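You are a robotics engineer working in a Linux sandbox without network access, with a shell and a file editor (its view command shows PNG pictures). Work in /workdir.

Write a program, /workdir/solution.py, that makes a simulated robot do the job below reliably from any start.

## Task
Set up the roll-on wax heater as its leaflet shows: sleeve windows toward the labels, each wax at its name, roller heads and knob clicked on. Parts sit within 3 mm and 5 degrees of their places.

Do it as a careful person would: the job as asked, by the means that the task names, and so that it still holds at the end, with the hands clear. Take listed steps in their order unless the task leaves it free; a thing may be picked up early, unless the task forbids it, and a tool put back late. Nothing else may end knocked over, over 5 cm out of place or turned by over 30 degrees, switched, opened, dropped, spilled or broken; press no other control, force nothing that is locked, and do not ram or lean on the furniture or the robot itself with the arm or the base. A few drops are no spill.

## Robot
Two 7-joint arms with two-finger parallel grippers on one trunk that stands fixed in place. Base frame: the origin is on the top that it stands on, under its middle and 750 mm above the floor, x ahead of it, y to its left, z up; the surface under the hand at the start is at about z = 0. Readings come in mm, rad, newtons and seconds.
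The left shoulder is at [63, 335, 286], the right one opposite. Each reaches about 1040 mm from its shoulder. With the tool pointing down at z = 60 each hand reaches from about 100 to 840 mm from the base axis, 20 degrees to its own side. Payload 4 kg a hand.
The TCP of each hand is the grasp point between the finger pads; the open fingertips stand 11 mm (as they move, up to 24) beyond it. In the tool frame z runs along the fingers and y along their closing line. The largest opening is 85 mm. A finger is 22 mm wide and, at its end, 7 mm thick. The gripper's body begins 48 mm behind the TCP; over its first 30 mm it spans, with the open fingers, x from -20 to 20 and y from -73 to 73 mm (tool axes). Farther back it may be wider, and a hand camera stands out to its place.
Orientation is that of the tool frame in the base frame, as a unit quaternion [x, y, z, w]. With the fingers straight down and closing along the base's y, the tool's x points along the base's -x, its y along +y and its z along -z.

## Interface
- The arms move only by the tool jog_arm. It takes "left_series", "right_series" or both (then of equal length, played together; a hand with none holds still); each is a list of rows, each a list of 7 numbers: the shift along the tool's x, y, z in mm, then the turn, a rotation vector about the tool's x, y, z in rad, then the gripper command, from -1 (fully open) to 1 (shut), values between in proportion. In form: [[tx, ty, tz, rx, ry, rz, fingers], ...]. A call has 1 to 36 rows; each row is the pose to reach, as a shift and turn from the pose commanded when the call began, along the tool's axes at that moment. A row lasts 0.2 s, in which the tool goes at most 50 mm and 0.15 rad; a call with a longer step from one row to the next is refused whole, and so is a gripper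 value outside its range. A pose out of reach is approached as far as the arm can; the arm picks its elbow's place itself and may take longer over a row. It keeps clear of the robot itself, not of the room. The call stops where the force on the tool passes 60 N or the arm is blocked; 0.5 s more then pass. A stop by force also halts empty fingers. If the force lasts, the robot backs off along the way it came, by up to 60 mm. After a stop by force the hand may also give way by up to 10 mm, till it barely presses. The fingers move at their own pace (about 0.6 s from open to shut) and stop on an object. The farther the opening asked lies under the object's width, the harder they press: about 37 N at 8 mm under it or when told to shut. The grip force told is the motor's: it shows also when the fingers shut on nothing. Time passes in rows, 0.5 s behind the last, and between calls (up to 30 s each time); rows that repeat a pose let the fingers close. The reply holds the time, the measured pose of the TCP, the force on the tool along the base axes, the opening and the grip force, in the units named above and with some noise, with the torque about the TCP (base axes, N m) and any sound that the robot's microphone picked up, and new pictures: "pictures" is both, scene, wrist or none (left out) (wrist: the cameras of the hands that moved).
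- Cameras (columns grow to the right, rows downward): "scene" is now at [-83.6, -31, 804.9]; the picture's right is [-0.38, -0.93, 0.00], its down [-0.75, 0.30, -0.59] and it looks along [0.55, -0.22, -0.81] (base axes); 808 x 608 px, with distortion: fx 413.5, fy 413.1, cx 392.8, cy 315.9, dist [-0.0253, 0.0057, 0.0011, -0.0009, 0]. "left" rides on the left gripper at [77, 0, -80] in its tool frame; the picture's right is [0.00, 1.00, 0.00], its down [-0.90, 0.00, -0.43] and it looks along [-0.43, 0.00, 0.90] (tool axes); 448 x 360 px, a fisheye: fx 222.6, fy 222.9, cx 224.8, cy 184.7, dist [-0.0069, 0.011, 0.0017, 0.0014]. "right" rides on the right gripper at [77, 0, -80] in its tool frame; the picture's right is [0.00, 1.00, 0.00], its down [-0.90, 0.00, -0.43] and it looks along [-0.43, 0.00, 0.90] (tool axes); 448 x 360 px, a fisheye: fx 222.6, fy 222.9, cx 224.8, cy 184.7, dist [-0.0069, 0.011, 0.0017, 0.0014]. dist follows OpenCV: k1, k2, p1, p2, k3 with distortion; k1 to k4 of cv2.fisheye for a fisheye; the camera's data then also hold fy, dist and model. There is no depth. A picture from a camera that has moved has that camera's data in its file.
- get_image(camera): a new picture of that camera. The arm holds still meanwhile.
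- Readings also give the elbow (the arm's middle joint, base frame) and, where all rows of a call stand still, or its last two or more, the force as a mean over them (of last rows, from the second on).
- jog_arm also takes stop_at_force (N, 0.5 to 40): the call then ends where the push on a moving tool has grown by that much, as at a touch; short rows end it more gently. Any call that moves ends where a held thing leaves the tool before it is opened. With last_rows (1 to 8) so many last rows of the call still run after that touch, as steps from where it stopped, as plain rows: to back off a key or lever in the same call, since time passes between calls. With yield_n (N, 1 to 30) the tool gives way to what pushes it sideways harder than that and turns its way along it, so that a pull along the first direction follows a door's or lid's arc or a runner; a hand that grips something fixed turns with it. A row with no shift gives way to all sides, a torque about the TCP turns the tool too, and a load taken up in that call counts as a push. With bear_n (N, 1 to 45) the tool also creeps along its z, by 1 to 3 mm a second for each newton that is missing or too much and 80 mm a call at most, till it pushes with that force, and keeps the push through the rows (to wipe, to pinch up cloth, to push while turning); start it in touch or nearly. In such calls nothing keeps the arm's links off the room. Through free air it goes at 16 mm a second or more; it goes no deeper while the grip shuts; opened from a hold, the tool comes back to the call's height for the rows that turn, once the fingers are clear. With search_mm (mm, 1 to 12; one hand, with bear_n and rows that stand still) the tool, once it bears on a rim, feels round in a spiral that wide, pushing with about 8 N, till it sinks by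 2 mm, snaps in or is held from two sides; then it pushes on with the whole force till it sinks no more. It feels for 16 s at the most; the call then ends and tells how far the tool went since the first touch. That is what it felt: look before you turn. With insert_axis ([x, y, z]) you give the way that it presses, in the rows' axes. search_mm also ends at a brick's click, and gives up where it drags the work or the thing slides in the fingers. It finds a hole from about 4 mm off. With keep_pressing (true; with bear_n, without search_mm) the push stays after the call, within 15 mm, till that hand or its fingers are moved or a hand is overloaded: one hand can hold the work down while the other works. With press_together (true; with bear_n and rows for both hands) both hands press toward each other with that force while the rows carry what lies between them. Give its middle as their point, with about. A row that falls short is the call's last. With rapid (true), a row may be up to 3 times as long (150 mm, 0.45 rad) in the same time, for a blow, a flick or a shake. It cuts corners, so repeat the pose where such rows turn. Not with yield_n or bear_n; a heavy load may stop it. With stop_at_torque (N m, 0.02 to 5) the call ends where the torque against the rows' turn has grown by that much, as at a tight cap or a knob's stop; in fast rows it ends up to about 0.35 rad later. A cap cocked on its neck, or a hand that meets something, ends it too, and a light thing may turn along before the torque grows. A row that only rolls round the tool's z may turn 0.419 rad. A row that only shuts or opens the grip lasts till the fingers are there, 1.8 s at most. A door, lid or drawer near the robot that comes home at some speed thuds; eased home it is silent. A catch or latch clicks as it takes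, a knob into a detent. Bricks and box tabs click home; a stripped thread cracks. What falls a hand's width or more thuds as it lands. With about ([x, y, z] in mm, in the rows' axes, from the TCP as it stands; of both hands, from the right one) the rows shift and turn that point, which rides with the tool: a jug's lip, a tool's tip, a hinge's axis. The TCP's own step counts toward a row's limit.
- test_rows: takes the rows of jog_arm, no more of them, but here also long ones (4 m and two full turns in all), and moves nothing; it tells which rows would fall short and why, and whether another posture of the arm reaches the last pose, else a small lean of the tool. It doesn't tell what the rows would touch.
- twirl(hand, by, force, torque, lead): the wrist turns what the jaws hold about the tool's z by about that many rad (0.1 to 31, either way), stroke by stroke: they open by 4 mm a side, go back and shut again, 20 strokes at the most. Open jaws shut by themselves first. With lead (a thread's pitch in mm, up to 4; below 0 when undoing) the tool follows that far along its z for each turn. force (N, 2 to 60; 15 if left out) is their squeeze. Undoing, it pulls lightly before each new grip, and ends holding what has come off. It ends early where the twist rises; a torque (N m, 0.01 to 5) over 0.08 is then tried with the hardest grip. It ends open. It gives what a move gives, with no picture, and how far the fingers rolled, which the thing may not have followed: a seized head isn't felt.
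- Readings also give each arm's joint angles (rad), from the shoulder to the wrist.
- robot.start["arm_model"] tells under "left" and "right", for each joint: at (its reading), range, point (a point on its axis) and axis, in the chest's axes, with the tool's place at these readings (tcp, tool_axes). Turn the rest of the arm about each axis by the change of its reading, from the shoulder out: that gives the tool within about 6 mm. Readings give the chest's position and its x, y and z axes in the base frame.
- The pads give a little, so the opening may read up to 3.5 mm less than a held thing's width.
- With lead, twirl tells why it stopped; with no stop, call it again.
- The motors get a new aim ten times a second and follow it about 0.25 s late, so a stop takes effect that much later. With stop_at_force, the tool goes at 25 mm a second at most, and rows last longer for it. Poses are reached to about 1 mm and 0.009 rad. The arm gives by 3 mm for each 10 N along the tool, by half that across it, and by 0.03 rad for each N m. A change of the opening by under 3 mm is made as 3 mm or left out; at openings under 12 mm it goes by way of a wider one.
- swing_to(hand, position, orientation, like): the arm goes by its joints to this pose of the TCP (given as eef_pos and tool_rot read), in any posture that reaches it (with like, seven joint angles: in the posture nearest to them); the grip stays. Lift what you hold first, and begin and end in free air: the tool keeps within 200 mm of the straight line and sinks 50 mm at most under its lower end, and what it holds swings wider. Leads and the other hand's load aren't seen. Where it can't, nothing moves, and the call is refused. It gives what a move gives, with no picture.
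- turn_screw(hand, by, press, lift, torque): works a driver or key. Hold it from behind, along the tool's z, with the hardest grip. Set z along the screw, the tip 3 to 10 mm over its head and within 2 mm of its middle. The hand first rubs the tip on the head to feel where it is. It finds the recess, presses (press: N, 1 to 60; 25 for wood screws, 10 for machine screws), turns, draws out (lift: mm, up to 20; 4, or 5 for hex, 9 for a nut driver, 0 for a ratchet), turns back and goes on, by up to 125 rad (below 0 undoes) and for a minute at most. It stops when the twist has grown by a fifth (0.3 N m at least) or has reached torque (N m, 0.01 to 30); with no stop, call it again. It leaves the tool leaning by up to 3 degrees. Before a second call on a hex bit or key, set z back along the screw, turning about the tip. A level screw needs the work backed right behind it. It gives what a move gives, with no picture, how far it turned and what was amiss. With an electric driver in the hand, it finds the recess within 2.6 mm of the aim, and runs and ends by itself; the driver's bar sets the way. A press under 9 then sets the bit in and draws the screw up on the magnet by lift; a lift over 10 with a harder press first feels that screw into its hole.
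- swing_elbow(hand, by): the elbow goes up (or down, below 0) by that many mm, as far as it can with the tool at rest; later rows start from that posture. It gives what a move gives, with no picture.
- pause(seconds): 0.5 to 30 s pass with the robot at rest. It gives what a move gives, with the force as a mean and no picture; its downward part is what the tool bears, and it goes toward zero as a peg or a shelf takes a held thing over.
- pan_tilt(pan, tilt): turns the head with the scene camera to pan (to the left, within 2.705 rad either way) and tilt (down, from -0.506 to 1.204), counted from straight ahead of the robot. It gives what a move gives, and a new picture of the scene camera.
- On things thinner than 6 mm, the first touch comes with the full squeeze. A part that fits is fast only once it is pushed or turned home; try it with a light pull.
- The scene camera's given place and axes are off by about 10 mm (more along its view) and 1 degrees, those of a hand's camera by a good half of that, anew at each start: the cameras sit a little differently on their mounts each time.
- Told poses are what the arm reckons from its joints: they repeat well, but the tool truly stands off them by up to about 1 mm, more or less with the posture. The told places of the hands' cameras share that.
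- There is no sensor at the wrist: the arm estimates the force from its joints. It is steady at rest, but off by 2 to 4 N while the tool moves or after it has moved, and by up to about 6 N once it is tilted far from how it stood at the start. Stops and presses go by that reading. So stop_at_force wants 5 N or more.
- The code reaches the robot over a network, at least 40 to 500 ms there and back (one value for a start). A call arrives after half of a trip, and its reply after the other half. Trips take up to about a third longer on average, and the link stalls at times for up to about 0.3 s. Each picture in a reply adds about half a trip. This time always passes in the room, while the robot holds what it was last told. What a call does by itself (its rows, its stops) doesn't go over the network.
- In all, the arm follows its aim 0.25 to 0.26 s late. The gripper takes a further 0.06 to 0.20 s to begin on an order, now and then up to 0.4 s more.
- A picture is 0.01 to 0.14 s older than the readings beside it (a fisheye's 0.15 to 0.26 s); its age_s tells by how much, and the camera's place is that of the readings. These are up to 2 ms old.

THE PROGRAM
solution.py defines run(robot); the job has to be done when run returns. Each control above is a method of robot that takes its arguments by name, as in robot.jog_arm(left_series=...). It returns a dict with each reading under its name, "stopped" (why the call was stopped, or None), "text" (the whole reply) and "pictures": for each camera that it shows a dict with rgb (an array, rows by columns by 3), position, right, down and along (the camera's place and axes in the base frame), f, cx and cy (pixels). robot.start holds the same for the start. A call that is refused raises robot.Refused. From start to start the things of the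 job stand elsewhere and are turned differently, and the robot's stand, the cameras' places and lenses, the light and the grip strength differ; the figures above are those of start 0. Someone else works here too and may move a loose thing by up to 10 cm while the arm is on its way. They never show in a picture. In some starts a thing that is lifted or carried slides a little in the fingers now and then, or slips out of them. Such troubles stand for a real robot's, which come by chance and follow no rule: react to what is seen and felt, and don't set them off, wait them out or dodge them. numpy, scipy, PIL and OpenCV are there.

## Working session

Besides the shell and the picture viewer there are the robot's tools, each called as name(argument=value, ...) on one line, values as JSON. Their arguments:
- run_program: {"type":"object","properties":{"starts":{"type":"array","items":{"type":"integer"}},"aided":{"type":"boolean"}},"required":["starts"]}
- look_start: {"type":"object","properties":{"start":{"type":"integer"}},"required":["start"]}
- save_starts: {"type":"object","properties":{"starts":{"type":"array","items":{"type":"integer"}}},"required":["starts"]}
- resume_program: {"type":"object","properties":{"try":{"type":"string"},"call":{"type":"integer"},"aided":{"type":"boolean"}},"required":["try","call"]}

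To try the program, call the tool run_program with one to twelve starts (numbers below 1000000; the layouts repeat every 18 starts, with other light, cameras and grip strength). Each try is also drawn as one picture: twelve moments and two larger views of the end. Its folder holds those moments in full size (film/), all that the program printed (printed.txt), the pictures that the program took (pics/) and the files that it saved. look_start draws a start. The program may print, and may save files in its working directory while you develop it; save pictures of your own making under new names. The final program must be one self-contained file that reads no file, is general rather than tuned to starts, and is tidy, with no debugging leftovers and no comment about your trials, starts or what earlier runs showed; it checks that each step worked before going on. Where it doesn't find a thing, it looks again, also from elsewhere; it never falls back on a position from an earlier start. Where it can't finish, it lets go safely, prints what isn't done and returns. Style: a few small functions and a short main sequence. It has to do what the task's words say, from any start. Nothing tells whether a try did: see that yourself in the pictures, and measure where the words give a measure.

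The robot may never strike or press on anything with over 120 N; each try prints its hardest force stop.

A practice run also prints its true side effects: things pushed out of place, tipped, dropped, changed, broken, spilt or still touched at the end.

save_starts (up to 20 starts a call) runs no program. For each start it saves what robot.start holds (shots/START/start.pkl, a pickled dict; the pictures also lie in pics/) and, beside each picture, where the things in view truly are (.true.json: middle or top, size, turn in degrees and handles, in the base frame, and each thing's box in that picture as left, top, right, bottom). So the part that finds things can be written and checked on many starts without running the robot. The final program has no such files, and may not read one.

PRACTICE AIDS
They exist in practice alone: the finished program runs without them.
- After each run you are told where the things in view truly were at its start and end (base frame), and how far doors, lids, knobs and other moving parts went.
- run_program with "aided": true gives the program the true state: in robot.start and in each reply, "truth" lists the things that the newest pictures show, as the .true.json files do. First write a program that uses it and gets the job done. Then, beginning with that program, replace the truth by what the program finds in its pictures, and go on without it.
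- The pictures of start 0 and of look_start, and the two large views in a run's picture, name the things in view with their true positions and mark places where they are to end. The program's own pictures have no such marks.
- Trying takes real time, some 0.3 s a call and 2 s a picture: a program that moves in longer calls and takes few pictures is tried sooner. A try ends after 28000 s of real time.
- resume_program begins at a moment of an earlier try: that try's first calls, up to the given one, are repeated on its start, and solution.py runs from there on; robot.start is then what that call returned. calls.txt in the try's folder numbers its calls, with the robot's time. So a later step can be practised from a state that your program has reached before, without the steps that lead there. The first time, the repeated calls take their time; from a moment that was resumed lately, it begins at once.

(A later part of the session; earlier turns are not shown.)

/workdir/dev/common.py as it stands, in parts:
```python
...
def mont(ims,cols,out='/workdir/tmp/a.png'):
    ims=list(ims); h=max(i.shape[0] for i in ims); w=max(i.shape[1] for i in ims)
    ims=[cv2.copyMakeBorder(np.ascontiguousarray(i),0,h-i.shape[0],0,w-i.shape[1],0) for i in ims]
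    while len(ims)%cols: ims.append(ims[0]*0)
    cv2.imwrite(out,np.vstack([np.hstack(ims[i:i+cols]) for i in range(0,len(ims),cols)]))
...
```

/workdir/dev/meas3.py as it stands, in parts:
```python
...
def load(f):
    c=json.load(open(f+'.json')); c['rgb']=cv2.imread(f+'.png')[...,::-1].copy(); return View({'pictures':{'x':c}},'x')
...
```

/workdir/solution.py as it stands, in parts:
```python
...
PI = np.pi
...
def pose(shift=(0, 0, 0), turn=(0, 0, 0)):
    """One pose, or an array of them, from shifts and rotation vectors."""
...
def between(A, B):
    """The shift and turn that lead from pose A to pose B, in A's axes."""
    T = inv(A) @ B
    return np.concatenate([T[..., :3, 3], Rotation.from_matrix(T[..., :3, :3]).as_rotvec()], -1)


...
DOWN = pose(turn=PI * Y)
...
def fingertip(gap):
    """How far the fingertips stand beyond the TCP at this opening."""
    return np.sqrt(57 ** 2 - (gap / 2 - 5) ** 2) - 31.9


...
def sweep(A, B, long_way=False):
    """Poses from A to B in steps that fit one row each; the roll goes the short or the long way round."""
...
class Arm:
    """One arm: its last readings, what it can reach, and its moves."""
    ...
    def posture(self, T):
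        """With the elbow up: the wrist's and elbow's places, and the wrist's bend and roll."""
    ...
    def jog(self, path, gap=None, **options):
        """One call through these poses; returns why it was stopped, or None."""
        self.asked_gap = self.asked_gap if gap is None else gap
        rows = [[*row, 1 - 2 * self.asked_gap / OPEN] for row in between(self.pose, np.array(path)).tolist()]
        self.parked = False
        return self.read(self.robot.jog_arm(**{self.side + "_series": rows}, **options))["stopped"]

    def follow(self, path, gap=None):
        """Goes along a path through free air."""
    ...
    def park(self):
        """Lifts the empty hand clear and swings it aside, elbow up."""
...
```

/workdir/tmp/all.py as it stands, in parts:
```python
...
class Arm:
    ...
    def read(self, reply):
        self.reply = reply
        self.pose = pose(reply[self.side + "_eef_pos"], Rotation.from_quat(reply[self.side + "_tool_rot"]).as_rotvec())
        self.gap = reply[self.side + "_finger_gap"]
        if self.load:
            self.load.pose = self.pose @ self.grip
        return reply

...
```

```bash
cd /workdir && cat src/c_vision.py src/d_arm.py
```

```text
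# ---------------------------------------------------------------- seeing

def ramp(value, low, high):
    return np.clip((value - low) / (high - low), 0, 1)


class View:
    """A picture with its camera; for a hand camera also the arm, whose fingers hide a part of it."""

    def __init__(self, picture, arm=None):
        self.picture, self.arm = picture, arm
        self.told = frame(*(np.array(picture[key], float) for key in ("right", "down", "along", "position")))
        self.fingers = np.empty((0, 4, 4))
        if arm:
            self.fingers = arm.pose @ grown(hand_blocks(arm.gap, fingertip(arm.gap))[:9], 1)

    @property
    def pose(self):
        return self.told @ self.arm.mount if self.arm else self.told

    @cached_property
    def image(self):
        """The picture, smoothed, with its greys made neutral and its brightness made alike."""
        rgb = cv2.GaussianBlur(self.picture["rgb"].astype(np.float32), (0, 0), .6)
        greys = rgb[(rgb.min(2) > 60) & (rgb.max(2) < 245) & (rgb.min(2) > .72 * rgb.max(2))]
        return rgb / (np.median(greys / greys.mean(1, keepdims=True), 0) * np.percentile(greys, 75)).astype(np.float32)

    @cached_property
    def colours(self):
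        """How well each pixel suits each of the COLOURS; glare suits any light colour in part."""
        hue, saturation, value = cv2.split(cv2.cvtColor(cv2.GaussianBlur(self.image, (0, 0), .7), cv2.COLOR_RGB2HSV))
        glare = ramp(self.picture["rgb"].min(2), 235, 250)
        tints = [ramp(abs((hue - middle + 180) % 360 - 180), 1.3 * spread, .8 * spread) * ramp(value, .1, .2)
                 * ramp(saturation, .6 * least, 1.4 * least) for middle, spread, least in HUES.values()]
        grey = np.maximum(1 - np.max(tints, 0), glare)
        return (255 * np.array([*np.maximum(tints, .4 * glare), grey, np.ones_like(grey)])).astype(np.uint8)

    def project(self, points):
        """Pixel coordinates of points in the base frame."""
        lens, T = self.picture, self.pose
        x, y, z = np.moveaxis((points - T[:3, 3]) @ T[:3, :3], -1, 0)
        side, k = np.hypot(x, y) + 1e-9, lens["dist"]
        if lens["model"] == "fisheye":
            angle = np.arctan2(side, z)
            scale = angle * np.polyval([*k[::-1], 1], angle ** 2) / side
        else:
            slope = side / np.maximum(z, .5 * side)
            scale = slope * np.polyval([k[1], k[0], 1], slope ** 2) / side
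        return np.stack([lens["f"] * scale * x + lens["cx"], lens["fy"] * scale * y + lens["cy"]], -1)

    def sees(self, points, blockers):
        """Which points are in the picture with neither the fingers nor a blocker before them."""
        pixels, (rows, columns) = self.project(points), self.image.shape[:2]
        off_middle = abs(pixels - (columns / 2, rows / 2))
        inside = (off_middle < (columns / 2 - 5, rows / 2 - 5)).all(1) & (norm(off_middle, axis=1) < .49 * columns)
        eye, blockers = self.pose[:3, 3], np.concatenate([self.fingers, blockers])
        way, to_block = points.mean(0) - eye, blockers[:, :3, 3] - eye
        off_line = norm(to_block - np.clip(to_block @ way / (way @ way), 0, 1)[:, None] * way, axis=1)
        near = off_line < norm(blockers[:, :3, :3], axis=(1, 2)) + norm(points - points.mean(0), axis=1).max()
        return inside & ~crossed_by(points, eye, blockers[near]).any(0)


def match_edges(view, shape, T, reach, blockers):
    """Looks for the model's edges within reach pixels of where they should be.

    Gives for each edge point that shows: its place, the pixels that it moves across its edge for
    each mm, the offset of the edge found, a weight for fitting, and the support (0 to 1) for it.
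    """
    eye = place(inv(T), view.pose[:3, 3])
    points, inward, slack, shows = shape.outline(eye)
    others = np.arange(len(shape.blocks))[:, None] != shape.owner
    shows &= ~(crossed_by(points, eye, grown(shape.blocks, -1)) & others).any(0)
    points = place(T, points)
    shows &= view.sees(points, blockers)
    if not shows.any():
        return np.empty((0, 3)), np.empty((0, 3)), *np.empty((3, 0))
    points, colour = points[shows], shape.colour[shows]
    pixels = view.project(points)
    jacobian = (view.project(points[:, None] + .1 * np.eye(3)) - pixels[:, None]) / .1
    along, inward = (np.einsum("nk,nkp->np", v[shows] @ T[:3, :3].T, jacobian) for v in (shape.along, inward))
    along = unit(along)
    across = along[:, ::-1] * (1, -1)
    across *= np.where(dot(across, inward) > 0, -1, 1)[:, None]

    steps = np.arange(-2 * reach - 6, 2 * reach + 5) / 2
    line = pixels[:, None] + steps[:, None] * across[:, None]
    left, middle, right = (cv2.remap(view.image, (line + k * along[:, None]).astype(np.float32), None, cv2.INTER_CUBIC)
                           for k in (-1.2, 0, 1.2))
    profile = (left + middle + right) / 3
    rise = profile[:, 6:] - profile[:, 4:-2]
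    slope, skew = norm(rise, axis=2), norm(right - left, axis=2)[:, 5:-1] / 2.4
    column, row = np.clip(line[:, 1:-5].round().astype(int), 0, np.array(view.image.shape[1::-1]) - 1).transpose(2, 0, 1)
    suits = view.colours[colour[:, None], row, column] / 255 * ((colour != COLOURS.index("dark"))[:, None] | (rise.sum(2) > 0))
    quality = (suits * slope ** 2 / (slope ** 2 + 2 * skew ** 2 + .04 ** 2))[:, 1:-1]
    quality *= (slope[:, 1:-1] >= slope[:, 2:]) & (slope[:, 1:-1] > slope[:, :-2])
    steps, each = steps[6:-2], np.arange(len(points))
    best = np.argmax(quality * slope[:, 1:-1] ** .3 * np.exp(-.8 * (steps / reach) ** 2), 1)
    a, b, c = (slope[each, best + k] for k in range(3))
    offset = steps[best] + np.clip(.25 * (a - c) / np.minimum(a - 2 * b + c, -1e-6), -.25, .25)

    gain = np.einsum("nkp,np->nk", jacobian, across)
    spread = .5 ** 2 + (slack[shows] * norm(gain, axis=1)) ** 2
    weight = quality[each, best] ** 2 * np.minimum(b / .1, 1) / (spread + offset ** 2 * (2 / reach) ** 2) / 4
    return points, gain, offset, weight, quality[each, best] * np.exp(-offset ** 2 / (2 * spread + 1.5))


def normal_equations(matches, T):
    """Least squares for the shift and turn of the frame T that would carry the points onto their edges."""
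    points, gain, offset, weight, _ = (np.concatenate(column) for column in zip(*matches))
    rows = np.hstack([gain @ T[:3, :3], np.cross(points - T[:3, 3], gain) @ T[:3, :3]])
    return rows.T @ (rows * weight[:, None]), rows.T @ (weight * offset)


def fit(shape, T, views, blockers, doubt, reaches=(5, 4, 3, 2, 2, 1.5, 1.5), axes=None):
    """Refines a pose; doubt says how far it may be off along and about the axes (the base's by default).

    Gives the pose and the support of every edge point that shows.
    """
    start = frame(*(np.eye(4) if axes is None else axes)[:3, :3].T, place(T, shape.middle))
    now, attached, firmness = start, inv(start) @ T, 1 / np.array(doubt, float) ** 2
    for reach in reaches:
        matches = [match_edges(view, shape, now @ attached, reach, blockers) for view in views]
        matrix, pull = normal_equations(matches, now)
        step = np.linalg.solve(matrix + np.diag(firmness), pull + firmness * between(now, start))
        now = now @ pose(step[:3], step[3:])
    return now @ attached, np.concatenate([match[4] for match in matches])


def score(support):
    """The share of a model's edges that the pictures bear out; little where few of them show."""
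    return support.sum() / (len(support) + 6)


class Plan:
    """Views redrawn as level maps at any height: what lies at that height agrees among them."""
    CELL = 2.5

    def __init__(self, views, middle, radius, blockers):
        self.views, self.blockers, self.layers = views, blockers, {}
        count = int(2 * radius / self.CELL / 8) + 1
        self.size, self.corner = 8 * count, np.array(middle[:2]) - radius
        nodes = (8 * np.arange(count) + 3.5) * self.CELL
        self.nodes = np.stack(np.meshgrid(nodes, nodes), -1) + self.corner

    def layer(self, height):
        """Maps of the edges (as vectors at twice their normal's angle) and of the colours."""
        if height not in self.layers:
            points = np.dstack([self.nodes, np.full(self.nodes.shape[:2], height)])
            total = np.zeros((self.size, self.size, 2 + len(COLOURS)), np.float32)
            for view in self.views:
                sight = view.pose[:3, 3] - points
                weight = view.sees(points.reshape(-1, 3), self.blockers).reshape(points.shape[:2])
                weight = weight * ramp(unit(sight)[..., 2], .4, .8) * (400 / norm(sight, axis=2).clip(300)) ** 2
                weight, pixels = (cv2.resize(np.float32(m), total.shape[:2]) for m in (weight, view.project(points)))
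                image = cv2.remap(view.image, pixels, None, cv2.INTER_LINEAR)
                dx, dy = (cv2.Sobel(image, -1, *order, scale=1 / 8) for order in ((1, 0), (0, 1)))
                xx, yy, xy = (cv2.transform(m, np.ones((1, 3))) for m in (dx * dx, dy * dy, dx * dy))
                tints = [cv2.remap(m, pixels, None, cv2.INTER_LINEAR) / np.float32(255) for m in view.colours]
                total += cv2.merge([m * weight for m in (*(np.array([xx - yy, 2 * xy]) / (xx + yy + .05 ** 2)), *tints)])
            self.layers[height] = np.float16(total / (total[..., -1:] + .15)).transpose(2, 0, 1)
        return self.layers[height]

    def peaks(self, shape, rest, count):
        """The likeliest poses of a shape that lies as in the pose rest, shifted and turned on the level."""
        points, inward, _, shows = shape.outline(place(inv(rest), 1e4 * Z))
        points, inward, along = place(rest, points), inward @ rest[:3, :3].T, shape.along @ rest[:3, :3].T
        keep = np.flatnonzero(shows & (abs(along[:, 2]) < .1))
        keep = keep[::len(keep) // 70 + 1]
        pool = max(int(shape.size.max() / 80), 1)
        cell, size = self.CELL * pool, self.size // pool
        pad, stride = int(norm(points[:, :2], axis=1).max() / cell) + 3, 2 if pool == 1 else 1
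        heights = (points[keep, 2] / 6).round() * 6
        maps = {height: np.pad([cv2.resize(np.float32(m), (size, size), interpolation=cv2.INTER_AREA)
                                for m in self.layer(height)], ((0, 0), (pad, pad), (pad, pad))) for height in set(heights)}
        yaws = np.arange(0, 2 * PI if pool > 1 else PI, min(2.5 * cell / shape.size.max(), .14))
        merits = []
        for yaw in yaws:
            turned, edges, tint = pose(turn=yaw * Z), 0, 0
            doubled = 2 * (yaw + np.arctan2(along[keep, 1], along[keep, 0]))
            on_edge, within = ((place(turned, p[keep]) / cell).round().astype(int) + pad for p in (points, points + 4 * inward))
            for height, angle, colour, (x, y, _), (u, v, _) in zip(heights, doubled, shape.colour[keep], on_edge, within):
                cos, sin = maps[height][:2, y:y + size:stride, x:x + size:stride]
                edges = edges - float(np.cos(angle)) * cos - float(np.sin(angle)) * sin
                tint = tint + maps[height][2 + colour, v:v + size:stride, u:u + size:stride]
            merits.append(edges * tint)
        best, turn = np.max(merits, 0), np.argmax(merits, 0)
        rows, columns = np.nonzero((best == cv2.dilate(best, np.ones((7, 7)))) & (best > .04 * len(keep) ** 2))
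        spots = np.c_[columns, rows] * stride * cell + (cell - self.CELL) / 2 + self.corner
        return [pose((*spots[i], 0), yaws[turn[rows[i], columns[i]]] * Z) @ rest
                for i in np.argsort(-best[rows, columns])[:count]]


def resting(shape, turn, ground):
    """The pose of a shape that is turned so and rests on the ground, its middle over the origin."""
    T = pose(turn=turn) @ pose(-shape.middle)
    blocks = T @ shape.blocks
    return pose((ground - np.min(blocks[:, 2, 3] - abs(blocks[:, 2, :3]).sum(1))) * Z) @ T


# ---------------------------------------------------------------- arms

DOWN = pose(turn=PI * Y)
EYE = np.array([77., 0, -80])           # the hand camera in the tool frame
GAZE = np.array([-.34, 0, .94])         # the middle of its picture's part that the fingers leave free
OPEN = 85.
TRUNK = np.array([block((-48, 48), (-48, 48), (0, 52)), block((-36, 36), (-36, 36), (0, 100)),
                  block((-112, 73), (-28, 28), (96, 126)),
                  pose((-12, 0, 110), -.17 * Y) @ block((-26, 26), (-22, 22), (0, 760)),
                  block((10, 110), (280, 380), (0, 340)), block((10, 110), (-380, -280), (0, 340))])


def fingertip(gap):
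    """How far the fingertips stand beyond the TCP at this opening."""
    return np.sqrt(57 ** 2 - (gap / 2 - 5) ** 2) - 31.9


def hand_blocks(gap, tip):
    """The fingers, the gripper's body, the camera and the wrist, in the tool frame."""
    fingers = [block((-x, x), (side * gap / 2, side * (gap / 2 + y)), (tip - z0, tip - z1)) for side in (1, -1)
               for x, y, z0, z1 in ((11, 8, 0, 14), (11, 14, 14, 38), (15, 31, 42, 60), (20, 20, 40, 75))]
    return np.array(fingers + [block((-20, 20), (-70, 70), (-100, -48)), block((-40, 40), (-45, 45), (-170, -70)),
                               block((30, 96), (-25, 25), (-130, -72)), block((0, 92), (-48, 48), (-200, -130)),
                               block((-48, 48), (-48, 48), (-355, -170))])


def sweep(A, B, long_way=False):
    """Poses from A to B in steps that fit one row each; the roll goes the short or the long way round."""
    ends = []
    for T in (A, B):
        lean = unit(np.cross(-Z, T[:3, 2])) * np.arccos(np.clip(-T[2, 2], -1, 1))
        level = pose(turn=-lean) @ T
        ends.append(np.r_[T[:3, 3], lean, np.arctan2(-level[1, 0], -level[0, 0])])
    change = ends[1] - ends[0]
    change[6] = (change[6] + PI) % (2 * PI) - PI
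    change[6] -= long_way * np.copysign(2 * PI, change[6])
    count = int(max(norm(change[:3]) / 30, norm(change[3:]) / .1)) + 1
    steps = ends[0] + np.arange(1, count + 1)[:, None] / count * change
    return pose(steps[:, :3], steps[:, 3:6]) @ pose(turn=steps[:, 6:] * Z) @ DOWN


class Arm:
    """One arm: its last readings, what it can reach, and its moves."""

    def __init__(self, robot, side):
        self.robot, self.side = robot, side
        self.sign = 1 if side == "left" else -1
        self.shoulder = np.array([60., 330 * self.sign, 286])
        self.mount = np.eye(4)          # from the told place of the hand camera to its true one
        self.calibrated = self.parked = False
        self.asked_gap = OPEN
        self.load = None                # the thing in the fingers
        self.grip = None                # its pose in the tool frame
        self.read(robot.start)

    def read(self, reply):
        self.reply = reply
        self.pose = pose(reply[self.side + "_eef_pos"], Rotation.from_quat(reply[self.side + "_tool_rot"]).as_rotvec())
        self.gap = reply[self.side + "_finger_gap"]
        if self.load:
            self.load.pose = self.pose @ self.grip
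        return reply

    def posture(self, T):
        """With the elbow up: the wrist's and elbow's places, and the wrist's bend and roll."""
        wrist = T[..., :3, 3] - 309.5 * T[..., :3, 2]
        reach = norm(wrist - self.shoulder, axis=-1, keepdims=True)
        out = (wrist - self.shoulder) / reach
        along = np.clip((421 ** 2 - 314.5 ** 2 + reach ** 2) / (2 * reach), -421, 421)
        elbow = self.shoulder + out * along + unit(Z - out * out[..., 2:]) * np.sqrt(421 ** 2 - along ** 2)
        x, y, z = (dot(unit(wrist - elbow), T[..., :3, axis]) for axis in range(3))
        return wrist, elbow, np.arccos(np.clip(z, -1, 1)), np.arctan2(y, x)

    def reaches(self, T):
        wrist, _, bend, roll = self.posture(T)
        out = wrist - self.shoulder
        return ((abs(norm(out, axis=-1) - 492) < 230) & (norm(out[..., :2], axis=-1) > 150)
                & (bend > .25) & (bend < 1.9) & (abs(roll) < 2.6))

    def blocks(self, T, hand):
        """The hand's blocks and the two long links, at each of these poses."""
        wrist, elbow, _, _ = self.posture(T)
        side = unit(np.cross(Z, wrist - self.shoulder))
        links = [frame((b - a) / 2, 48 * side, 48 * unit(np.cross(b - a, side)), (a + b) / 2)
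                 for a, b in ((elbow, wrist), (.55 * self.shoulder + .45 * elbow, elbow))]
        return np.concatenate([T[:, None] @ hand, np.stack(links, 1)], 1)

    def jog(self, path, gap=None, **options):
        """One call through these poses; returns why it was stopped, or None."""
        self.asked_gap = self.asked_gap if gap is None else gap
        rows = [[*row, 1 - 2 * self.asked_gap / OPEN] for row in between(self.pose, np.array(path)).tolist()]
        self.parked = False
        return self.read(self.robot.jog_arm(**{self.side + "_series": rows}, **options))["stopped"]

    def follow(self, path, gap=None):
        """Goes along a path through free air."""
        for first in range(0, len(path), 24):
            stopped = self.jog(path[first:first + 24], gap)
            if stopped:
                raise Trouble(f"the {self.side} arm stopped on its way: {stopped}")
            if norm(self.pose[:3, 3] - path[first:first + 24][-1][:3, 3]) > 6:
                raise Trouble(f"the {self.side} arm fell short of its aim")

    def park(self):
        """Lifts the empty hand clear and swings it aside, elbow up."""
        if self.parked:
            return
        out = self.pose[:3, 3] - self.shoulder
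        high = self.pose.copy()
        high[:3, 3] = self.shoulder + unit(out * (1, 1, 0)) * np.clip(norm(out[:2]), 330, 450) + 130 * Z
        self.jog(sweep(self.pose, high)[:36], OPEN)
        aside = pose(self.shoulder + (300, 200 * self.sign, 130), (self.sign * .6 + PI) * Z) @ DOWN
        self.read(self.robot.swing_to(
            hand=self.side, position=aside[:3, 3].tolist(), like=[-.6, .1, 0, 1.6, 0, 1.4, 0],
            orientation=Rotation.from_matrix(aside[:3, :3]).as_quat().tolist()))
        self.parked = True
```

```bash
cd /workdir && cat dev/common.py dev/col.py dev/t_dock.py
```

```text
import pickle,sys,time,glob
SRC=''.join(open(f).read() for f in sorted(glob.glob('/workdir/src/*.py')))
exec(compile(SRC,'/workdir/tmp/all.py','exec')); open('/workdir/tmp/all.py','w').write(SRC)
np.set_printoptions(suppress=True,precision=2,linewidth=170)
KIND={'heater dock':'dock','heating sleeve':'sleeve','roller head':'head','roller cover':'cover','heat knob':'knob','wax board':'board','wax heater leaflet':'leaflet','honey roll-on cartridge':'honey','rose roll-on cartridge':'rose','aloe roll-on cartridge':'aloe'}
CEN={'dock':23.5,'sleeve':44,'head':14.5,'cover':12,'knob':9.5,'board':4,'leaflet':132.5,'honey':55,'rose':55,'aloe':55}
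class FA:
    def __init__(s): s.mount=np.eye(4)
def survey_views(f):
    st,L=pickle.load(open(f,'rb')); a=FA(); V=[]; truth={}
    for l in L:
        a.pose,a.gap=l['pose'],l['gap']; V.append(View(l['pic'],a))
    return st,a,V,[t for t in st['truth'] if t['name'] in KIND]
def draw(view,things,sc=2,blockers=np.empty((0,4,4))):
    im=cv2.resize(view.picture['rgb'][...,::-1],None,fx=sc,fy=sc,interpolation=cv2.INTER_CUBIC)
    for t in things:
        bl=np.concatenate([blockers]+[grown(o.blocks,-1) for o in things if o is not t and o.kind!='board'])
        p,g,o,w,s=match_edges(view,t.shape,t.pose,1.5,bl)
        if len(p):
            for a,c in zip(view.project(p),s): cv2.circle(im,tuple(int(round(x)) for x in (a+.5)*sc-.5),1,(0,200,0) if c>.4 else (0,0,255),-1)
    return im[::-1,::-1] if view.arm else im
def mont(ims,cols,out='/workdir/tmp/a.png'):
    ims=list(ims); h=max(i.shape[0] for i in ims); w=max(i.shape[1] for i in ims)
    ims=[cv2.copyMakeBorder(np.ascontiguousarray(i),0,h-i.shape[0],0,w-i.shape[1],0) for i in ims]
    while len(ims)%cols: ims.append(ims[0]*0)
    cv2.imwrite(out,np.vstack([np.hstack(ims[i:i+cols]) for i in range(0,len(ims),cols)]))
def centre(t): return place(t.pose,CEN[t.kind]*Z)
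def yawtilt(T): return np.degrees([np.arctan2(T[1,0],T[0,0]),np.arccos(np.clip(T[2,2],-1,1))])
import pickle
class W: pass
def room(arm, other, T, fixed, gap=OPEN):
    out=np.full(len(T),-99.); ok=arm.reaches(T)
    if ok.any(): out[ok]=clearance(arm.blocks(T[ok],hand_blocks(gap,fingertip(gap))),np.concatenate([fixed,other.blocks(other.pose[None],hand_blocks(OPEN,24))[0]]))
    return out
def route(arm,other,goal,fixed):
    for via in [None]+[arm.shoulder+[r*np.cos(a),r*np.sin(a),90] for r in (400,300) for a in np.radians([0,-30,30,60,-60])]:
        for lw in (False,True):
            p=sweep(arm.pose,goal,lw)
            if via is not None:
                m=p[len(p)//2].copy(); m[:3,3]=via; p=np.concatenate([sweep(arm.pose,m),sweep(m,goal)])
            if room(arm,other,p,fixed).min()>8: return p
def viewpoint(arm,other,target,dist,direction,fixed):
    leans=[(0,0,0)]+[a*np.array([np.cos(b),np.sin(b),0]) for a in (.2,.4,.6) for b in np.arange(8)*PI/4]
    R=(pose(turn=leans)[:,None]@pose(turn=np.arange(24)[:,None]*PI/12*Z)@DOWN).reshape(-1,4,4)
    T=np.concatenate([pose(target)@R@pose(-EYE-d*dist*GAZE) for d in (1,1.15,1.3)])
    cost=3*norm(T[:,:3,:3]@GAZE-unit(np.array(direction,float)),axis=1)+np.arccos(-T[:,2,2].clip(-1,1))+.15*abs(arm.posture(T)[3]-arm.posture(arm.pose)[3])+np.repeat([0,.5,1.2],len(R))
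    cost[room(arm,other,T,fixed)<15]=np.inf
    for i in np.argsort(cost)[:12]:
        if np.isfinite(cost[i]):
            p=route(arm,other,T[i],fixed)
            if p is not None: return p
def run(robot):
    arms={s:Arm(robot,s) for s in ('left','right')}
    tr={t['name']:t for t in robot.start['truth']}
    d=tr['heater dock']; D=pose(d['centre'],np.radians(d['yaw'])*Z)
    A,B=(arms['right'],arms['left']) if D[1,3]<0 else (arms['left'],arms['right'])
    B.park(); A.park()
    LOG=[]
    fixed=np.concatenate([TRUNK,[block((-500,1500),(-1500,1500),(-50,275))]])
    def shot(tag,p):
        if p is None: print('none',tag); return
        A.follow(p); rep=A.reply; r=robot.get_image(camera=A.side); LOG.append(dict(tag=tag,side=A.side,pic=r['pictures'][A.side],pose=A.pose,gap=A.gap,truth=r['truth'],q=rep[A.side+'_joint angles'],model=A.posture(A.pose)))
    out=unit((D[:3,3]-A.shoulder)*(1,1,0))
    for a in (1.2,PI,-1.2):
        shot('dock',viewpoint(A,B,D[:3,3],370,.36*place(pose(turn=a*Z),out)-Z,fixed))
    for u,v in [(220,160),(440,160),(440,-160),(220,-160),(0,-160),(-220,-160),(-440,-160),(-440,160),(-220,160)]:
        shot('survey',viewpoint(A,B,place(D,np.array([u,v,0])),380,-Z,fixed))
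    pickle.dump((robot.start,LOG),open('survey.pkl','wb'))
exec(open('/workdir/dev/common.py').read())
NONE=np.empty((0,4,4))
for s in range(18):
    st=pickle.load(open(f'shots/{s}/start.pkl','rb')); t0=time.time()
    import json; tr=[t for t in json.load(open(f'shots/{s}/pics/000_scene.true.json'))['things'] if t['name']=='heater dock'][0]
    v=View(st['pictures']['scene']); sh=SHAPES['dock']
    res=[fit(sh,T,[v],NONE,(20,20,10,.02,.02,.2)) for T in Plan([v],(400,0),700,NONE).peaks(sh,resting(sh,0*X,8),4)]
    print(s,tr['centre'],tr['yaw'],[(T[:3,3].round().tolist(),int(yawtilt(T)[0]),round(float(score(e)),2)) for T,e in res],round(time.time()-t0,1))
```

```bash
cd /workdir && python3 -c "
import json
for s in (3,):
    for t in json.load(open(f'shots/{s}/pics/000_scene.true.json'))['things']: print({k:v for k,v in t.items() if k!='box'})
"; ls runs/005_start5 runs/005_start5/film; ls shots/3/pics
```

```text
{'name': 'heater dock', 'centre': [505.0, -297.0, 32.0], 'size': [310.0, 90.0, 47.0], 'yaw': -46.0, 'tilt': 0, 'foot_top_z': [8.0, 55.0]}
{'name': 'heating sleeve', 'centre': [196.0, -143.0, 52.0], 'size': [62.0, 38.0, 88.0], 'yaw': -46.0, 'tilt': 0, 'foot_top_z': [8.0, 96.0]}
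{'name': 'honey roll-on cartridge', 'centre': [771.0, -508.0, 63.0], 'size': [50.0, 26.0, 110.0], 'yaw': -24.0, 'tilt': 0, 'foot_top_z': [8.0, 118.0]}
{'name': 'roller cover', 'centre': [268.0, -220.0, 20.0], 'size': [56.0, 32.0, 24.0], 'yaw': -46.0, 'tilt': 0, 'foot_top_z': [8.0, 32.0]}
{'name': 'heating sleeve', 'centre': [230.0, -63.0, 52.0], 'size': [62.0, 38.0, 88.0], 'yaw': -102.0, 'tilt': 0, 'foot_top_z': [8.0, 96.0]}
{'name': 'rose roll-on cartridge', 'centre': [543.0, -663.0, 55.0], 'size': [50.0, 26.0, 110.0], 'yaw': -13.0, 'tilt': 0, 'foot_top_z': [0.0, 110.0]}
{'name': 'roller cover', 'centre': [337.0, -186.0, 20.0], 'size': [56.0, 32.0, 24.0], 'yaw': 137.0, 'tilt': 0, 'foot_top_z': [8.0, 32.0]}
{'name': 'heating sleeve', 'centre': [418.0, -17.0, 44.0], 'size': [62.0, 38.0, 88.0], 'yaw': -119.0, 'tilt': 0, 'foot_top_z': [0.0, 88.0]}
{'name': 'aloe roll-on cartridge', 'centre': [731.0, -573.0, 63.0], 'size': [50.0, 26.0, 110.0], 'yaw': -99.0, 'tilt': 0, 'foot_top_z': [8.0, 118.0]}
{'name': 'roller cover', 'centre': [369.0, -122.0, 20.0], 'size': [56.0, 32.0, 24.0], 'yaw': -46.0, 'tilt': 0, 'foot_top_z': [8.0, 32.0]}
{'name': 'roller head', 'centre': [529.0, -470.0, 23.0], 'size': [56.0, 32.0, 29.0], 'yaw': 118.0, 'tilt': 0, 'foot_top_z': [8.0, 37.0]}
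{'name': 'roller head', 'centre': [662.0, -521.0, 23.0], 'size': [56.0, 32.0, 29.0], 'yaw': 103.0, 'tilt': 0, 'foot_top_z': [8.0, 37.0]}
{'name': 'roller head', 'centre': [712.0, -448.0, 23.0], 'size': [56.0, 32.0, 29.0], 'yaw': -112.0, 'tilt': 0, 'foot_top_z': [8.0, 37.0]}
{'name': 'heat knob', 'centre': [364.0, -274.0, 18.0], 'size': [30.0, 30.0, 19.0], 'yaw': 131.0, 'tilt': 0, 'foot_top_z': [8.0, 27.0]}
{'name': 'wax board', 'centre': [475.0, -326.0, 4.0], 'size': [760.0, 200.0, 8.0], 'yaw': -46.0, 'tilt': 0, 'foot_top_z': [0.0, 8.0]}
{'name': 'wax heater leaflet', 'centre': [682.0, -197.0, 133.0], 'size': [420.0, 193.0, 265.0], 'yaw': -43.0, 'tilt': 0, 'foot_top_z': [0.0, 265.0]}
runs/005_start5:
calls.txt
film
film.png
pics
printed.txt
solution.py
survey.pkl

runs/005_start5/film:
00_0s.png
01_10s.png
02_20s.png
03_20s.png
04_27s.png
05_32s.png
06_39s.png
07_44s.png
08_54s.png
09_54s.png
10_61s.png
11_61s.png
000_left.json
000_left.png
000_left.true.json
000_right.json
000_right.png
000_right.true.json
000_scene.json
000_scene.png
000_scene.true.json
```

View /workdir/shots/3/pics/000_scene.png

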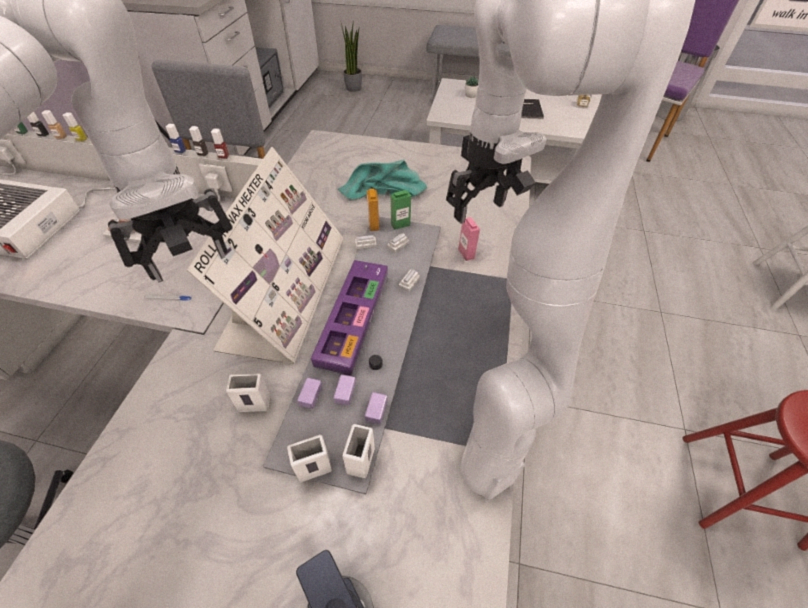

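```bash
cd /workdir && df -h . | tail -1; ls runs/005_start5/pics | head -5; head -c 900 runs/005_start5/calls.txt; 
cat > dev/log.py <<'EOF'

import pickle as _pickle
class _Rec:
    def __init__(s, robot):
        s._r=robot; s.start=robot.start; s.Refused=robot.Refused; s._f=open('log.pkl','wb'); s._dump(('start',{},robot.start))
    def _dump(s,x):
        n,a,r=x
        if isinstance(r,dict):
            r=dict(r); r['pictures']={k:{**p,'rgb':cv2.imencode('.png',p['rgb'])[1]} for k,p in (r.get('pictures') or {}).items()}
        _pickle.dump((n,a,r),s._f); s._f.flush()
    def note(s,tag,data): _pickle.dump(('note',tag,data),s._f); s._f.flush()
    def __getattr__(s,n):
        def f(**a):
            try: r=getattr(s._r,n)(**a)
            except s.Refused as e:
                s._dump((n,a,str(e))); raise
            s._dump((n,a,r)); return r
        return f
_run=run
def run(robot): return _run(_Rec(robot))
EOF
cat > dev/phys.py <<'EOF'
def run(robot):
    arms={s:Arm(robot,s) for s in ('left','right')}
    tr=robot.start['truth']
    def T(name,k=0,c=0):
        t=[t for t in tr if t['name']==name][k]
        return pose((*t['centre'][:2],t['foot_top_z'][0]),np.radians(t['yaw'])*Z)
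    D=T('heater dock'); A=arms['right']; arms['left'].park(); A.park()
    def show(tag,st=None):
        r=A.reply; print(tag,'z %.1f'%A.pose[2,3],'F',r['right_contact_force'],'gap',A.gap,r['right_gripper_force'],st,r.get('sound'),[l for l in r['text'].split('\n') if not any(l.startswith(k) for k in ('left_','right_','time','chest','head'))])
    def up(P,d): return pose((0,0,d))@P
    def goto(P,gap=None):
        h=330
        a=A.pose.copy(); a[2,3]=max(h,a[2,3]); b=P.copy(); b[2,3]=max(h,b[2,3])
        mid=sweep(a,b)
        if abs(A.posture(mid)[3]).max()>2.7: mid=sweep(a,b,True)
        A.follow(np.concatenate([sweep(A.pose,a),mid,sweep(b,P)]),gap)
    def shot(): robot.get_image(camera='right')
    def job(src,dst,w,ztip,flips,press,off=(0,0,0)):
        best=None
        for f,g in flips:
            G=pose((0,0,ztip+fingertip(w)),f*PI*Z)@DOWN
            P,Q=src@G,dst@pose(turn=g*PI*Z)@G
            c=max(abs(A.posture(P)[3]),abs(A.posture(Q)[3]))
            if best is None or c<best[0]: best=c,P,Q
        _,P,Q=best
        goto(up(P,70),w+24); shot(); A.follow(sweep(A.pose,P)); A.jog([P],w-8); show('grip'); shot()
        goto(up(Q,press[0]+8)); shot(); show('hover')
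        H=A.pose.copy(); depth=press[0]+8+6
        st=A.jog([pose(off)@up(Q,press[0]+8-d) for d in np.linspace(0,depth,int(depth/8)+2)[1:]],stop_at_force=8); show('down %.1f'%(A.pose[2,3]-Q[2,3]),st); shot()
        st=A.jog([A.pose],bear_n=press[1],search_mm=3); show('search %.1f'%(A.pose[2,3]-Q[2,3]),st); print(' rel',between(Q,A.pose).round(2))
        r=robot.get_image(camera='right')
        A.jog([A.pose],w+14); show('open'); A.follow(sweep(A.pose,up(A.pose,70))); r=robot.get_image(camera='right')
        for t in r['truth']:
            if norm(np.array(t['centre'][:2])-dst[:2,3])<8 or 'dock' in t['name']: print('   ',t['name'],t['centre'],t['yaw'],t['tilt'],t['foot_top_z'])
    any_=[(0,0),(1,0),(0,1),(1,1)]
    job(T('heat knob'),D@pose((127.5,4,36)),30,4,any_,(11,40))
    job(T('heating sleeve',0),D@pose((-105,8,16)),38,62,[(0,0),(1,0)],(20,15))
    job(T('honey roll-on cartridge'),D@pose((-105,8,24)),26,86,any_,(80,20))
    job(T('roller head',0),D@pose((-105,8,126)),32,2,any_,(8,42))
    job(T('roller cover',0),D@pose((-105,8,138)),32,5,any_,(17,30))
EOF
cat src/a* src/d* dev/phys.py dev/log.py > solution.py
```

```text
/dev/vda        252G  1.6G   80G   2% /
000_left.json
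000_left.png
000_right.json
000_right.png
000_scene.json
1 2.0 s jog_arm
2 9.8 s swing_to
3 11.0 s jog_arm
4 19.6 s swing_to
5 22.4 s jog_arm
6 22.5 s get_image
7 27.0 s jog_arm
8 27.1 s get_image
9 32.0 s jog_arm
10 32.0 s get_image
11 35.1 s jog_arm
12 35.2 s get_image
13 39.3 s jog_arm
14 39.4 s get_image
15 42.0 s jog_arm
16 42.1 s get_image
17 44.3 s jog_arm
18 44.4 s get_image
19 46.4 s jog_arm
20 46.5 s get_image
21 48.9 s jog_arm
22 49.0 s get_image
23 54.5 s jog_arm
24 55.3 s jog_arm
25 55.3 s get_image
26 58.3 s jog_arm
27 58.4 s get_image
28 60.9 s jog_arm
29 60.9 s get_image
```

run_program(starts=[3], aided=true)

```text
start 3: the program crashed; ended at 82 s after 35 calls; force stops 0; side effects: none; picture: runs/006_start3/film.png
truly, at the start (base frame, mm): heater dock middle [505.0, -297.0, 32.0], turned -46.0 degrees; heating sleeve middle [196.0, -143.0, 52.0], turned -46.0 degrees; honey roll-on cartridge middle [771.0, -508.0, 63.0], turned -24.0 degrees; roller cover middle [268.0, -220.0, 20.0], turned -46.0 degrees; heating sleeve middle [230.0, -63.0, 52.0], turned -102.0 degrees; rose roll-on cartridge middle [543.0, -663.0, 55.0], turned -13.0 degrees; roller cover middle [337.0, -186.0, 20.0], turned 137.0 degrees; heating sleeve middle [418.0, -17.0, 44.0], turned -119.0 degrees; aloe roll-on cartridge middle [731.0, -573.0, 63.0], turned -99.0 degrees; roller cover middle [369.0, -122.0, 20.0], turned -46.0 degrees; roller head middle [529.0, -470.0, 23.0], turned 118.0 degrees; roller head middle [662.0, -521.0, 23.0], turned 103.0 degrees; roller head middle [712.0, -448.0, 23.0], turned -112.0 degrees; heat knob middle [364.0, -274.0, 18.0], turned 131.0 degrees; wax board middle [475.0, -326.0, 4.0], turned -46.0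 degrees; wax heater leaflet middle [682.0, -197.0, 133.0], turned -43.0 degrees
truly, at the end (base frame, mm): heater dock middle [505.0, -297.0, 32.0], turned -46.0 degrees; heating sleeve middle [438.0, -216.0, 68.0], turned -46.0 degrees; honey roll-on cartridge middle [771.0, -508.0, 63.0], turned -24.0 degrees; roller cover middle [268.0, -220.0, 20.0], turned -46.0 degrees; heating sleeve middle [230.0, -63.0, 52.0], turned -102.0 degrees; rose roll-on cartridge middle [543.0, -663.0, 55.0], turned -13.0 degrees; roller cover middle [337.0, -186.0, 20.0], turned 137.0 degrees; heating sleeve middle [418.0, -17.0, 44.0], turned -119.0 degrees; aloe roll-on cartridge middle [731.0, -573.0, 63.0], turned -99.0 degrees; roller cover middle [369.0, -122.0, 20.0], turned -46.0 degrees; roller head middle [529.0, -470.0, 23.0], turned 118.0 degrees; roller head middle [662.0, -521.0, 23.0], turned 103.0 degrees; roller head middle [712.0, -448.0, 23.0], turned -112.0 degrees; heat knob middle [597.0, -386.0, 54.0], turned 134.0 degrees; wax heater leaflet middle [682.0, -197.0, 133.0], turned -43.0 degrees; wax board middle [475.0, -326.0, 4.0], turned -46.0 degrees
rip z 94.0 F [0.4, 0.3, 0.8] gap 38.0 47.7 None None ["right joints allow a turn about the tool's z of: [2.618, -6.283]"]
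hover z 136.8 F [1.1, 0.4, 0.3] gap 38.0 48.4 None None ["right joints allow a turn about the tool's z of: [3.142, -5.411]"]
down 20.3 z 129.7 F [1.2, 1.3, 1.9] gap 38.0 48.0 stopped in row 3 (right hand): the force on the tool changed by as much as was asked; the commanded pose now lies on the row's line, as far along as the tool got None ["right joints allow a turn about the tool's z of: [3.142, -5.236]", "stopped in row 3 (right hand): the force on the tool changed by as much as was asked; the commanded pose now lies on the row's line, as far along as the tool got"]
search 0.3 z 109.7 F [0.1, 1.9, 2.9] gap 38.0 48.1 stopped in row 1 (right hand): it sank and bears again, or is held from two sides; the commanded pose is now the measured one None ["right joints allow a turn about the tool's z of: [3.142, -5.236]", 'the right tool went since the first touch: [-0.3, 0.1, -20.0]', 'stopped in row 1 (right hand): it sank and bears again, or is held from two sides; the commanded pose is now the measured one']
 rel [-0.09  0.07 -0.35  0.   -0.01 -0.01]
open z 109.5 F [1.2, 0.7, 1.2] gap 52.0 0.0 None None ["right joints allow a turn about the tool's z of: [3.142, -5.236]"]
    heater dock [505.0, -297.0, 32.0] -46.0 0 [8.0, 55.0]
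    heating sleeve [438.0, -216.0, 68.0] -46.0 0 [24.0, 112.0]
Traceback (most recent call last):
  File "solution.py", line 268, in run
    def run(robot): return _run(_Rec(robot))
                           ~~~~^^^^^^^^^^^^^
  File "solution.py", line 246, in run
    job(T('honey roll-on cartridge'),D@pose((-105,8,24)),26,86,any_,(80,20))
    ~~~^^^^^^^^^^^^^^^^^^^^^^^^^^^^^^^^^^^^^^^^^^^^^^^^^^^^^^^^^^^^^^^^^^^^^
  File "solution.py", line 234, in job
    goto(up(P,70),w+24); shot(); A.follow(sweep(A.pose,P)); A.jog([P],w-8); show('grip'); shot()
    ~~~~^^^^^^^^^^^^^^^
  File "solution.py", line 224, in goto
    A.follow(np.concatenate([sweep(A.pose,a),mid,sweep(b,P)]),gap)
    ~~~~~~~~^^^^^^^^^^^^^^^^^^^^^^^^^^^^^^^^^^^^^^^^^^^^^^^^^^^^^^
  File "solution.py", line 193, in follow
    raise Trouble(f"the {self.side} arm fell short of its aim")
<run_path>.Trouble: the right arm fell short of its aim
```

```bash
cd /workdir && head -12 runs/006_start3/printed.txt | cut -c1-420
cat >> dev/common.py <<'EOF'
def load_log(f):
    out=[]
    with open(f,'rb') as h:
        while True:
            try: n,a,r=pickle.load(h)
            except Exception: break
            if n!='note' and isinstance(r,dict):
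                for p in r['pictures'].values(): p['rgb']=cv2.imdecode(p['rgb'],1)
            out.append((n,a,r))
    return out
EOF
python3 - <<'EOF'
exec(open('/workdir/dev/common.py').read())
L=load_log('runs/006_start3/log.pkl')
ims=[r['pictures']['right']['rgb'][::-1,::-1,::-1] for n,a,r in L if n=='get_image']
print(len(ims)); mont(ims[:12],4)
print(L[6][2].keys())
EOF
```

```text
grip z 37.0 F [-0.1, 0.8, 2.3] gap 29.6 48.1 None None ["right joints allow a turn about the tool's z of: [3.316, -5.411]"]
hover z 91.4 F [0.5, 0.9, -0.8] gap 29.6 47.7 None None ["right joints allow a turn about the tool's z of: [3.142, -4.538]"]
down 2.7 z 74.9 F [0.9, 0.5, 1.4] gap 29.6 47.8 stopped in row 4 (right hand): the force on the tool changed by as much as was asked; the commanded pose now lies on the row's line, as far along as the tool got None ["right joints allow a turn about the tool's z of: [3.142, -4.538]", "stopped in row 4 (right hand): the force on the tool changed by as much as was asked; the commanded pose now lies on the row's line, as
search -4.5 z 67.7 F [0.8, -0.1, 5.4] gap 29.6 47.7 stopped in row 1 (right hand): it sank and bears again, or is held from two sides; the commanded pose is now the measured one None ["right joints allow a turn about the tool's z of: [3.142, -4.538]", 'the right tool went since the first touch: [0.6, -0.6, -6.9]', 'heard: snap', 'stopped in row 1 (right hand): it sank and bears again, or is held from two sides; the c
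 rel [ 1.28 -0.23  4.52 -0.   -0.01 -0.  ]
open z 67.5 F [1.4, 0.5, 2.1] gap 44.0 0.2 None None ["right joints allow a turn about the tool's z of: [3.142, -4.538]"]
    heater dock [505.0, -297.0, 32.0] -46.0 0 [8.0, 55.0]
    heat knob [597.0, -386.0, 54.0] 134.0 0 [44.0, 63.0]
grip z 94.0 F [0.4, 0.3, 0.8] gap 38.0 47.7 None None ["right joints allow a turn about the tool's z of: [2.618, -6.283]"]
hover z 136.8 F [1.1, 0.4, 0.3] gap 38.0 48.4 None None ["right joints allow a turn about the tool's z of: [3.142, -5.411]"]
down 20.3 z 129.7 F [1.2, 1.3, 1.9] gap 38.0 48.0 stopped in row 3 (right hand): the force on the tool changed by as much as was asked; the commanded pose now lies on the row's line, as far along as the tool got None ["right joints allow a turn about the tool's z of: [3.142, -5.236]", "stopped in row 3 (right hand): the force on the tool changed by as much as was asked; the commanded pose now lies on the row's line, 
search 0.3 z 109.7 F [0.1, 1.9, 2.9] gap 38.0 48.1 stopped in row 1 (right hand): it sank and bears again, or is held from two sides; the commanded pose is now the measured one None ["right joints allow a turn about the tool's z of: [3.142, -5.236]", 'the right tool went since the first touch: [-0.3, 0.1, -20.0]', 'stopped in row 1 (right hand): it sank and bears again, or is held from two sides; the commanded pose i
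12
dict_keys(['stopped', 'text', 'taken', 'truth', 'pictures'])
```

View /workdir/tmp/a.png

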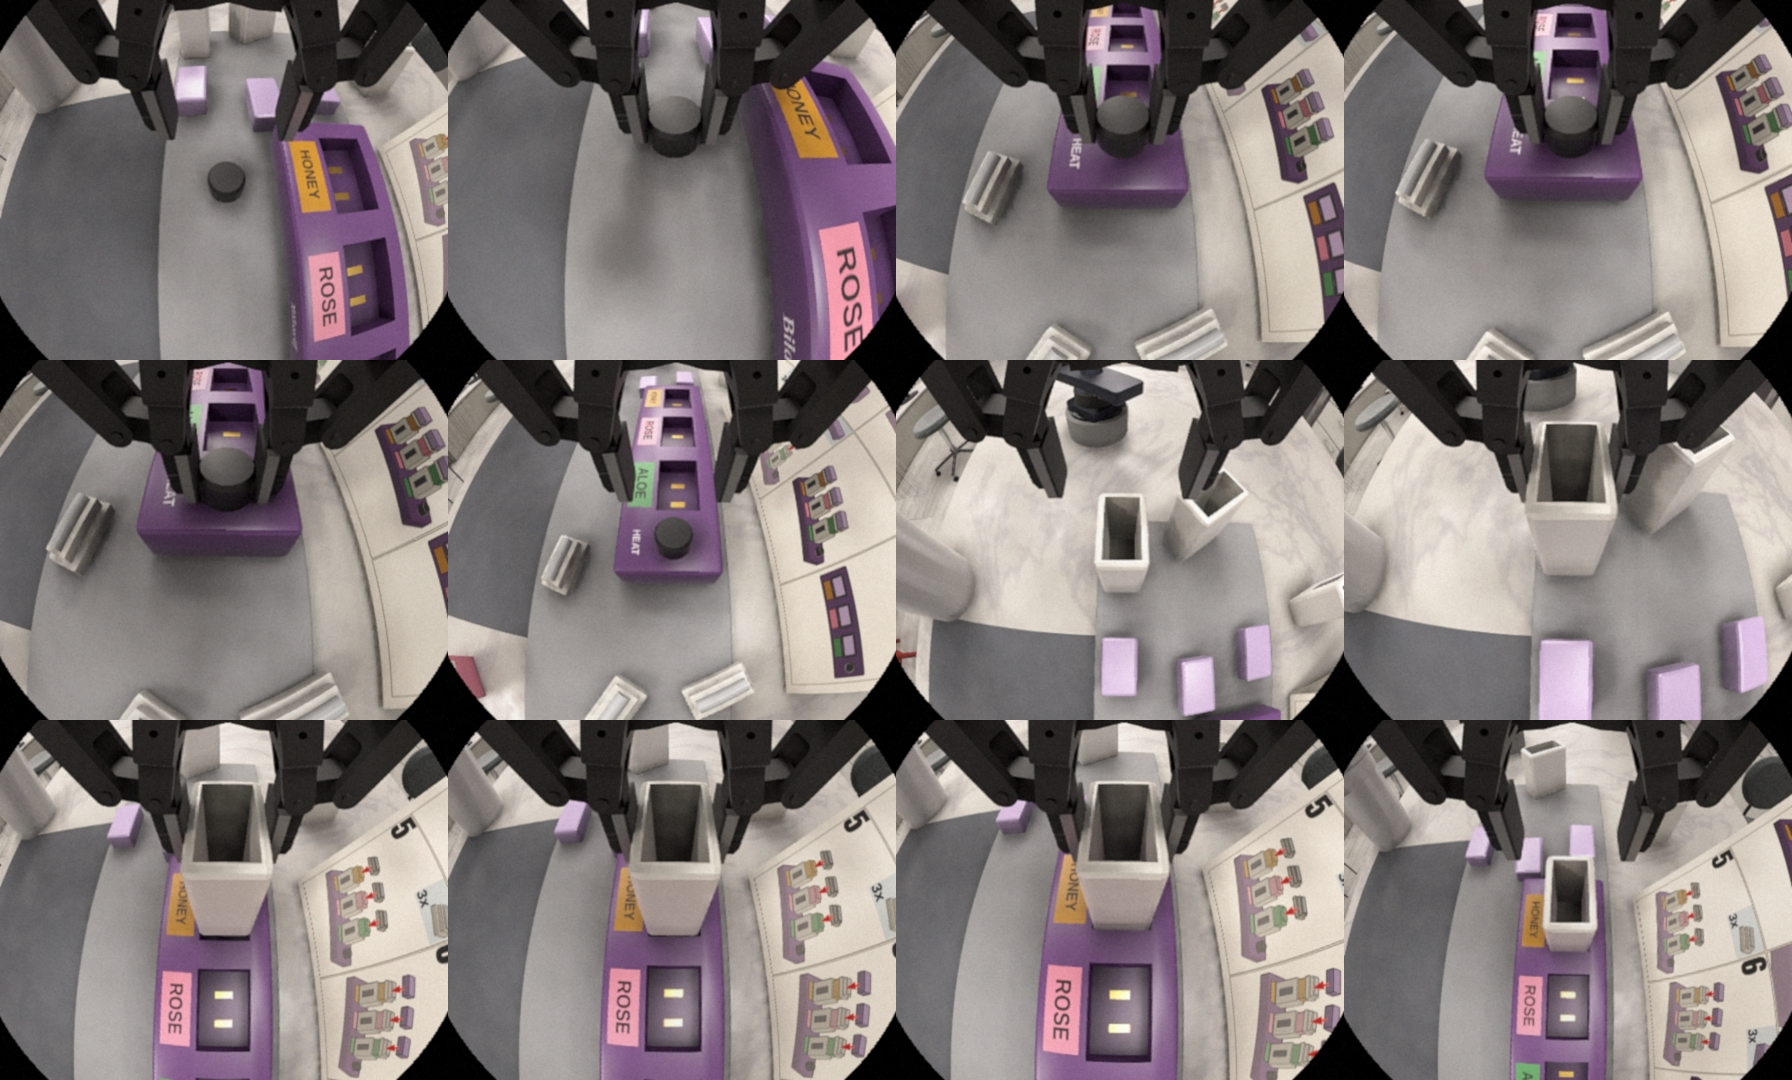

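```bash
cd /workdir && tail -6 runs/006_start3/calls.txt && python3 - <<'EOF'
s=open('dev/phys.py').read()
s=s.replace("h=330","h=270").replace("tr=robot.start['truth']","tr=%r"%[{k:v for k,v in t.items() if k in('name','centre','yaw','foot_top_z')} for t in __import__('json').load(open('shots/3/pics/000_scene.true.json'))['things']])
s=s.replace("; arms['left'].park(); A.park()","")
s=s.replace("    job(T('heat knob')","    #job(T('heat knob')").replace("    job(T('heating sleeve',0)","    #job(T('heating sleeve',0)")
s=s.replace("""st,r.get('sound'),[l for l in r['text'].split('\\n') if not any(l.startswith(k) for k in ('left_','right_','time','chest','head'))])""","""(st or '')[29:70],[l for l in r['text'].split('\\n') if not any(l.startswith(k) for k in ('left_','right_','time','chest','head ','stopped','right joints'))],[k for k in r if 'left' not in k and 'right' not in k] if tag[:2]=='se' else '')""")
open('dev/phys2.py','w').write(s)
EOF
cat src/a* src/d* dev/phys2.py dev/log.py > solution.py
```

```text
30 74.5 s jog_arm
31 74.7 s get_image
32 75.9 s jog_arm
33 77.2 s jog_arm
34 77.4 s get_image
35 81.9 s jog_arm
```

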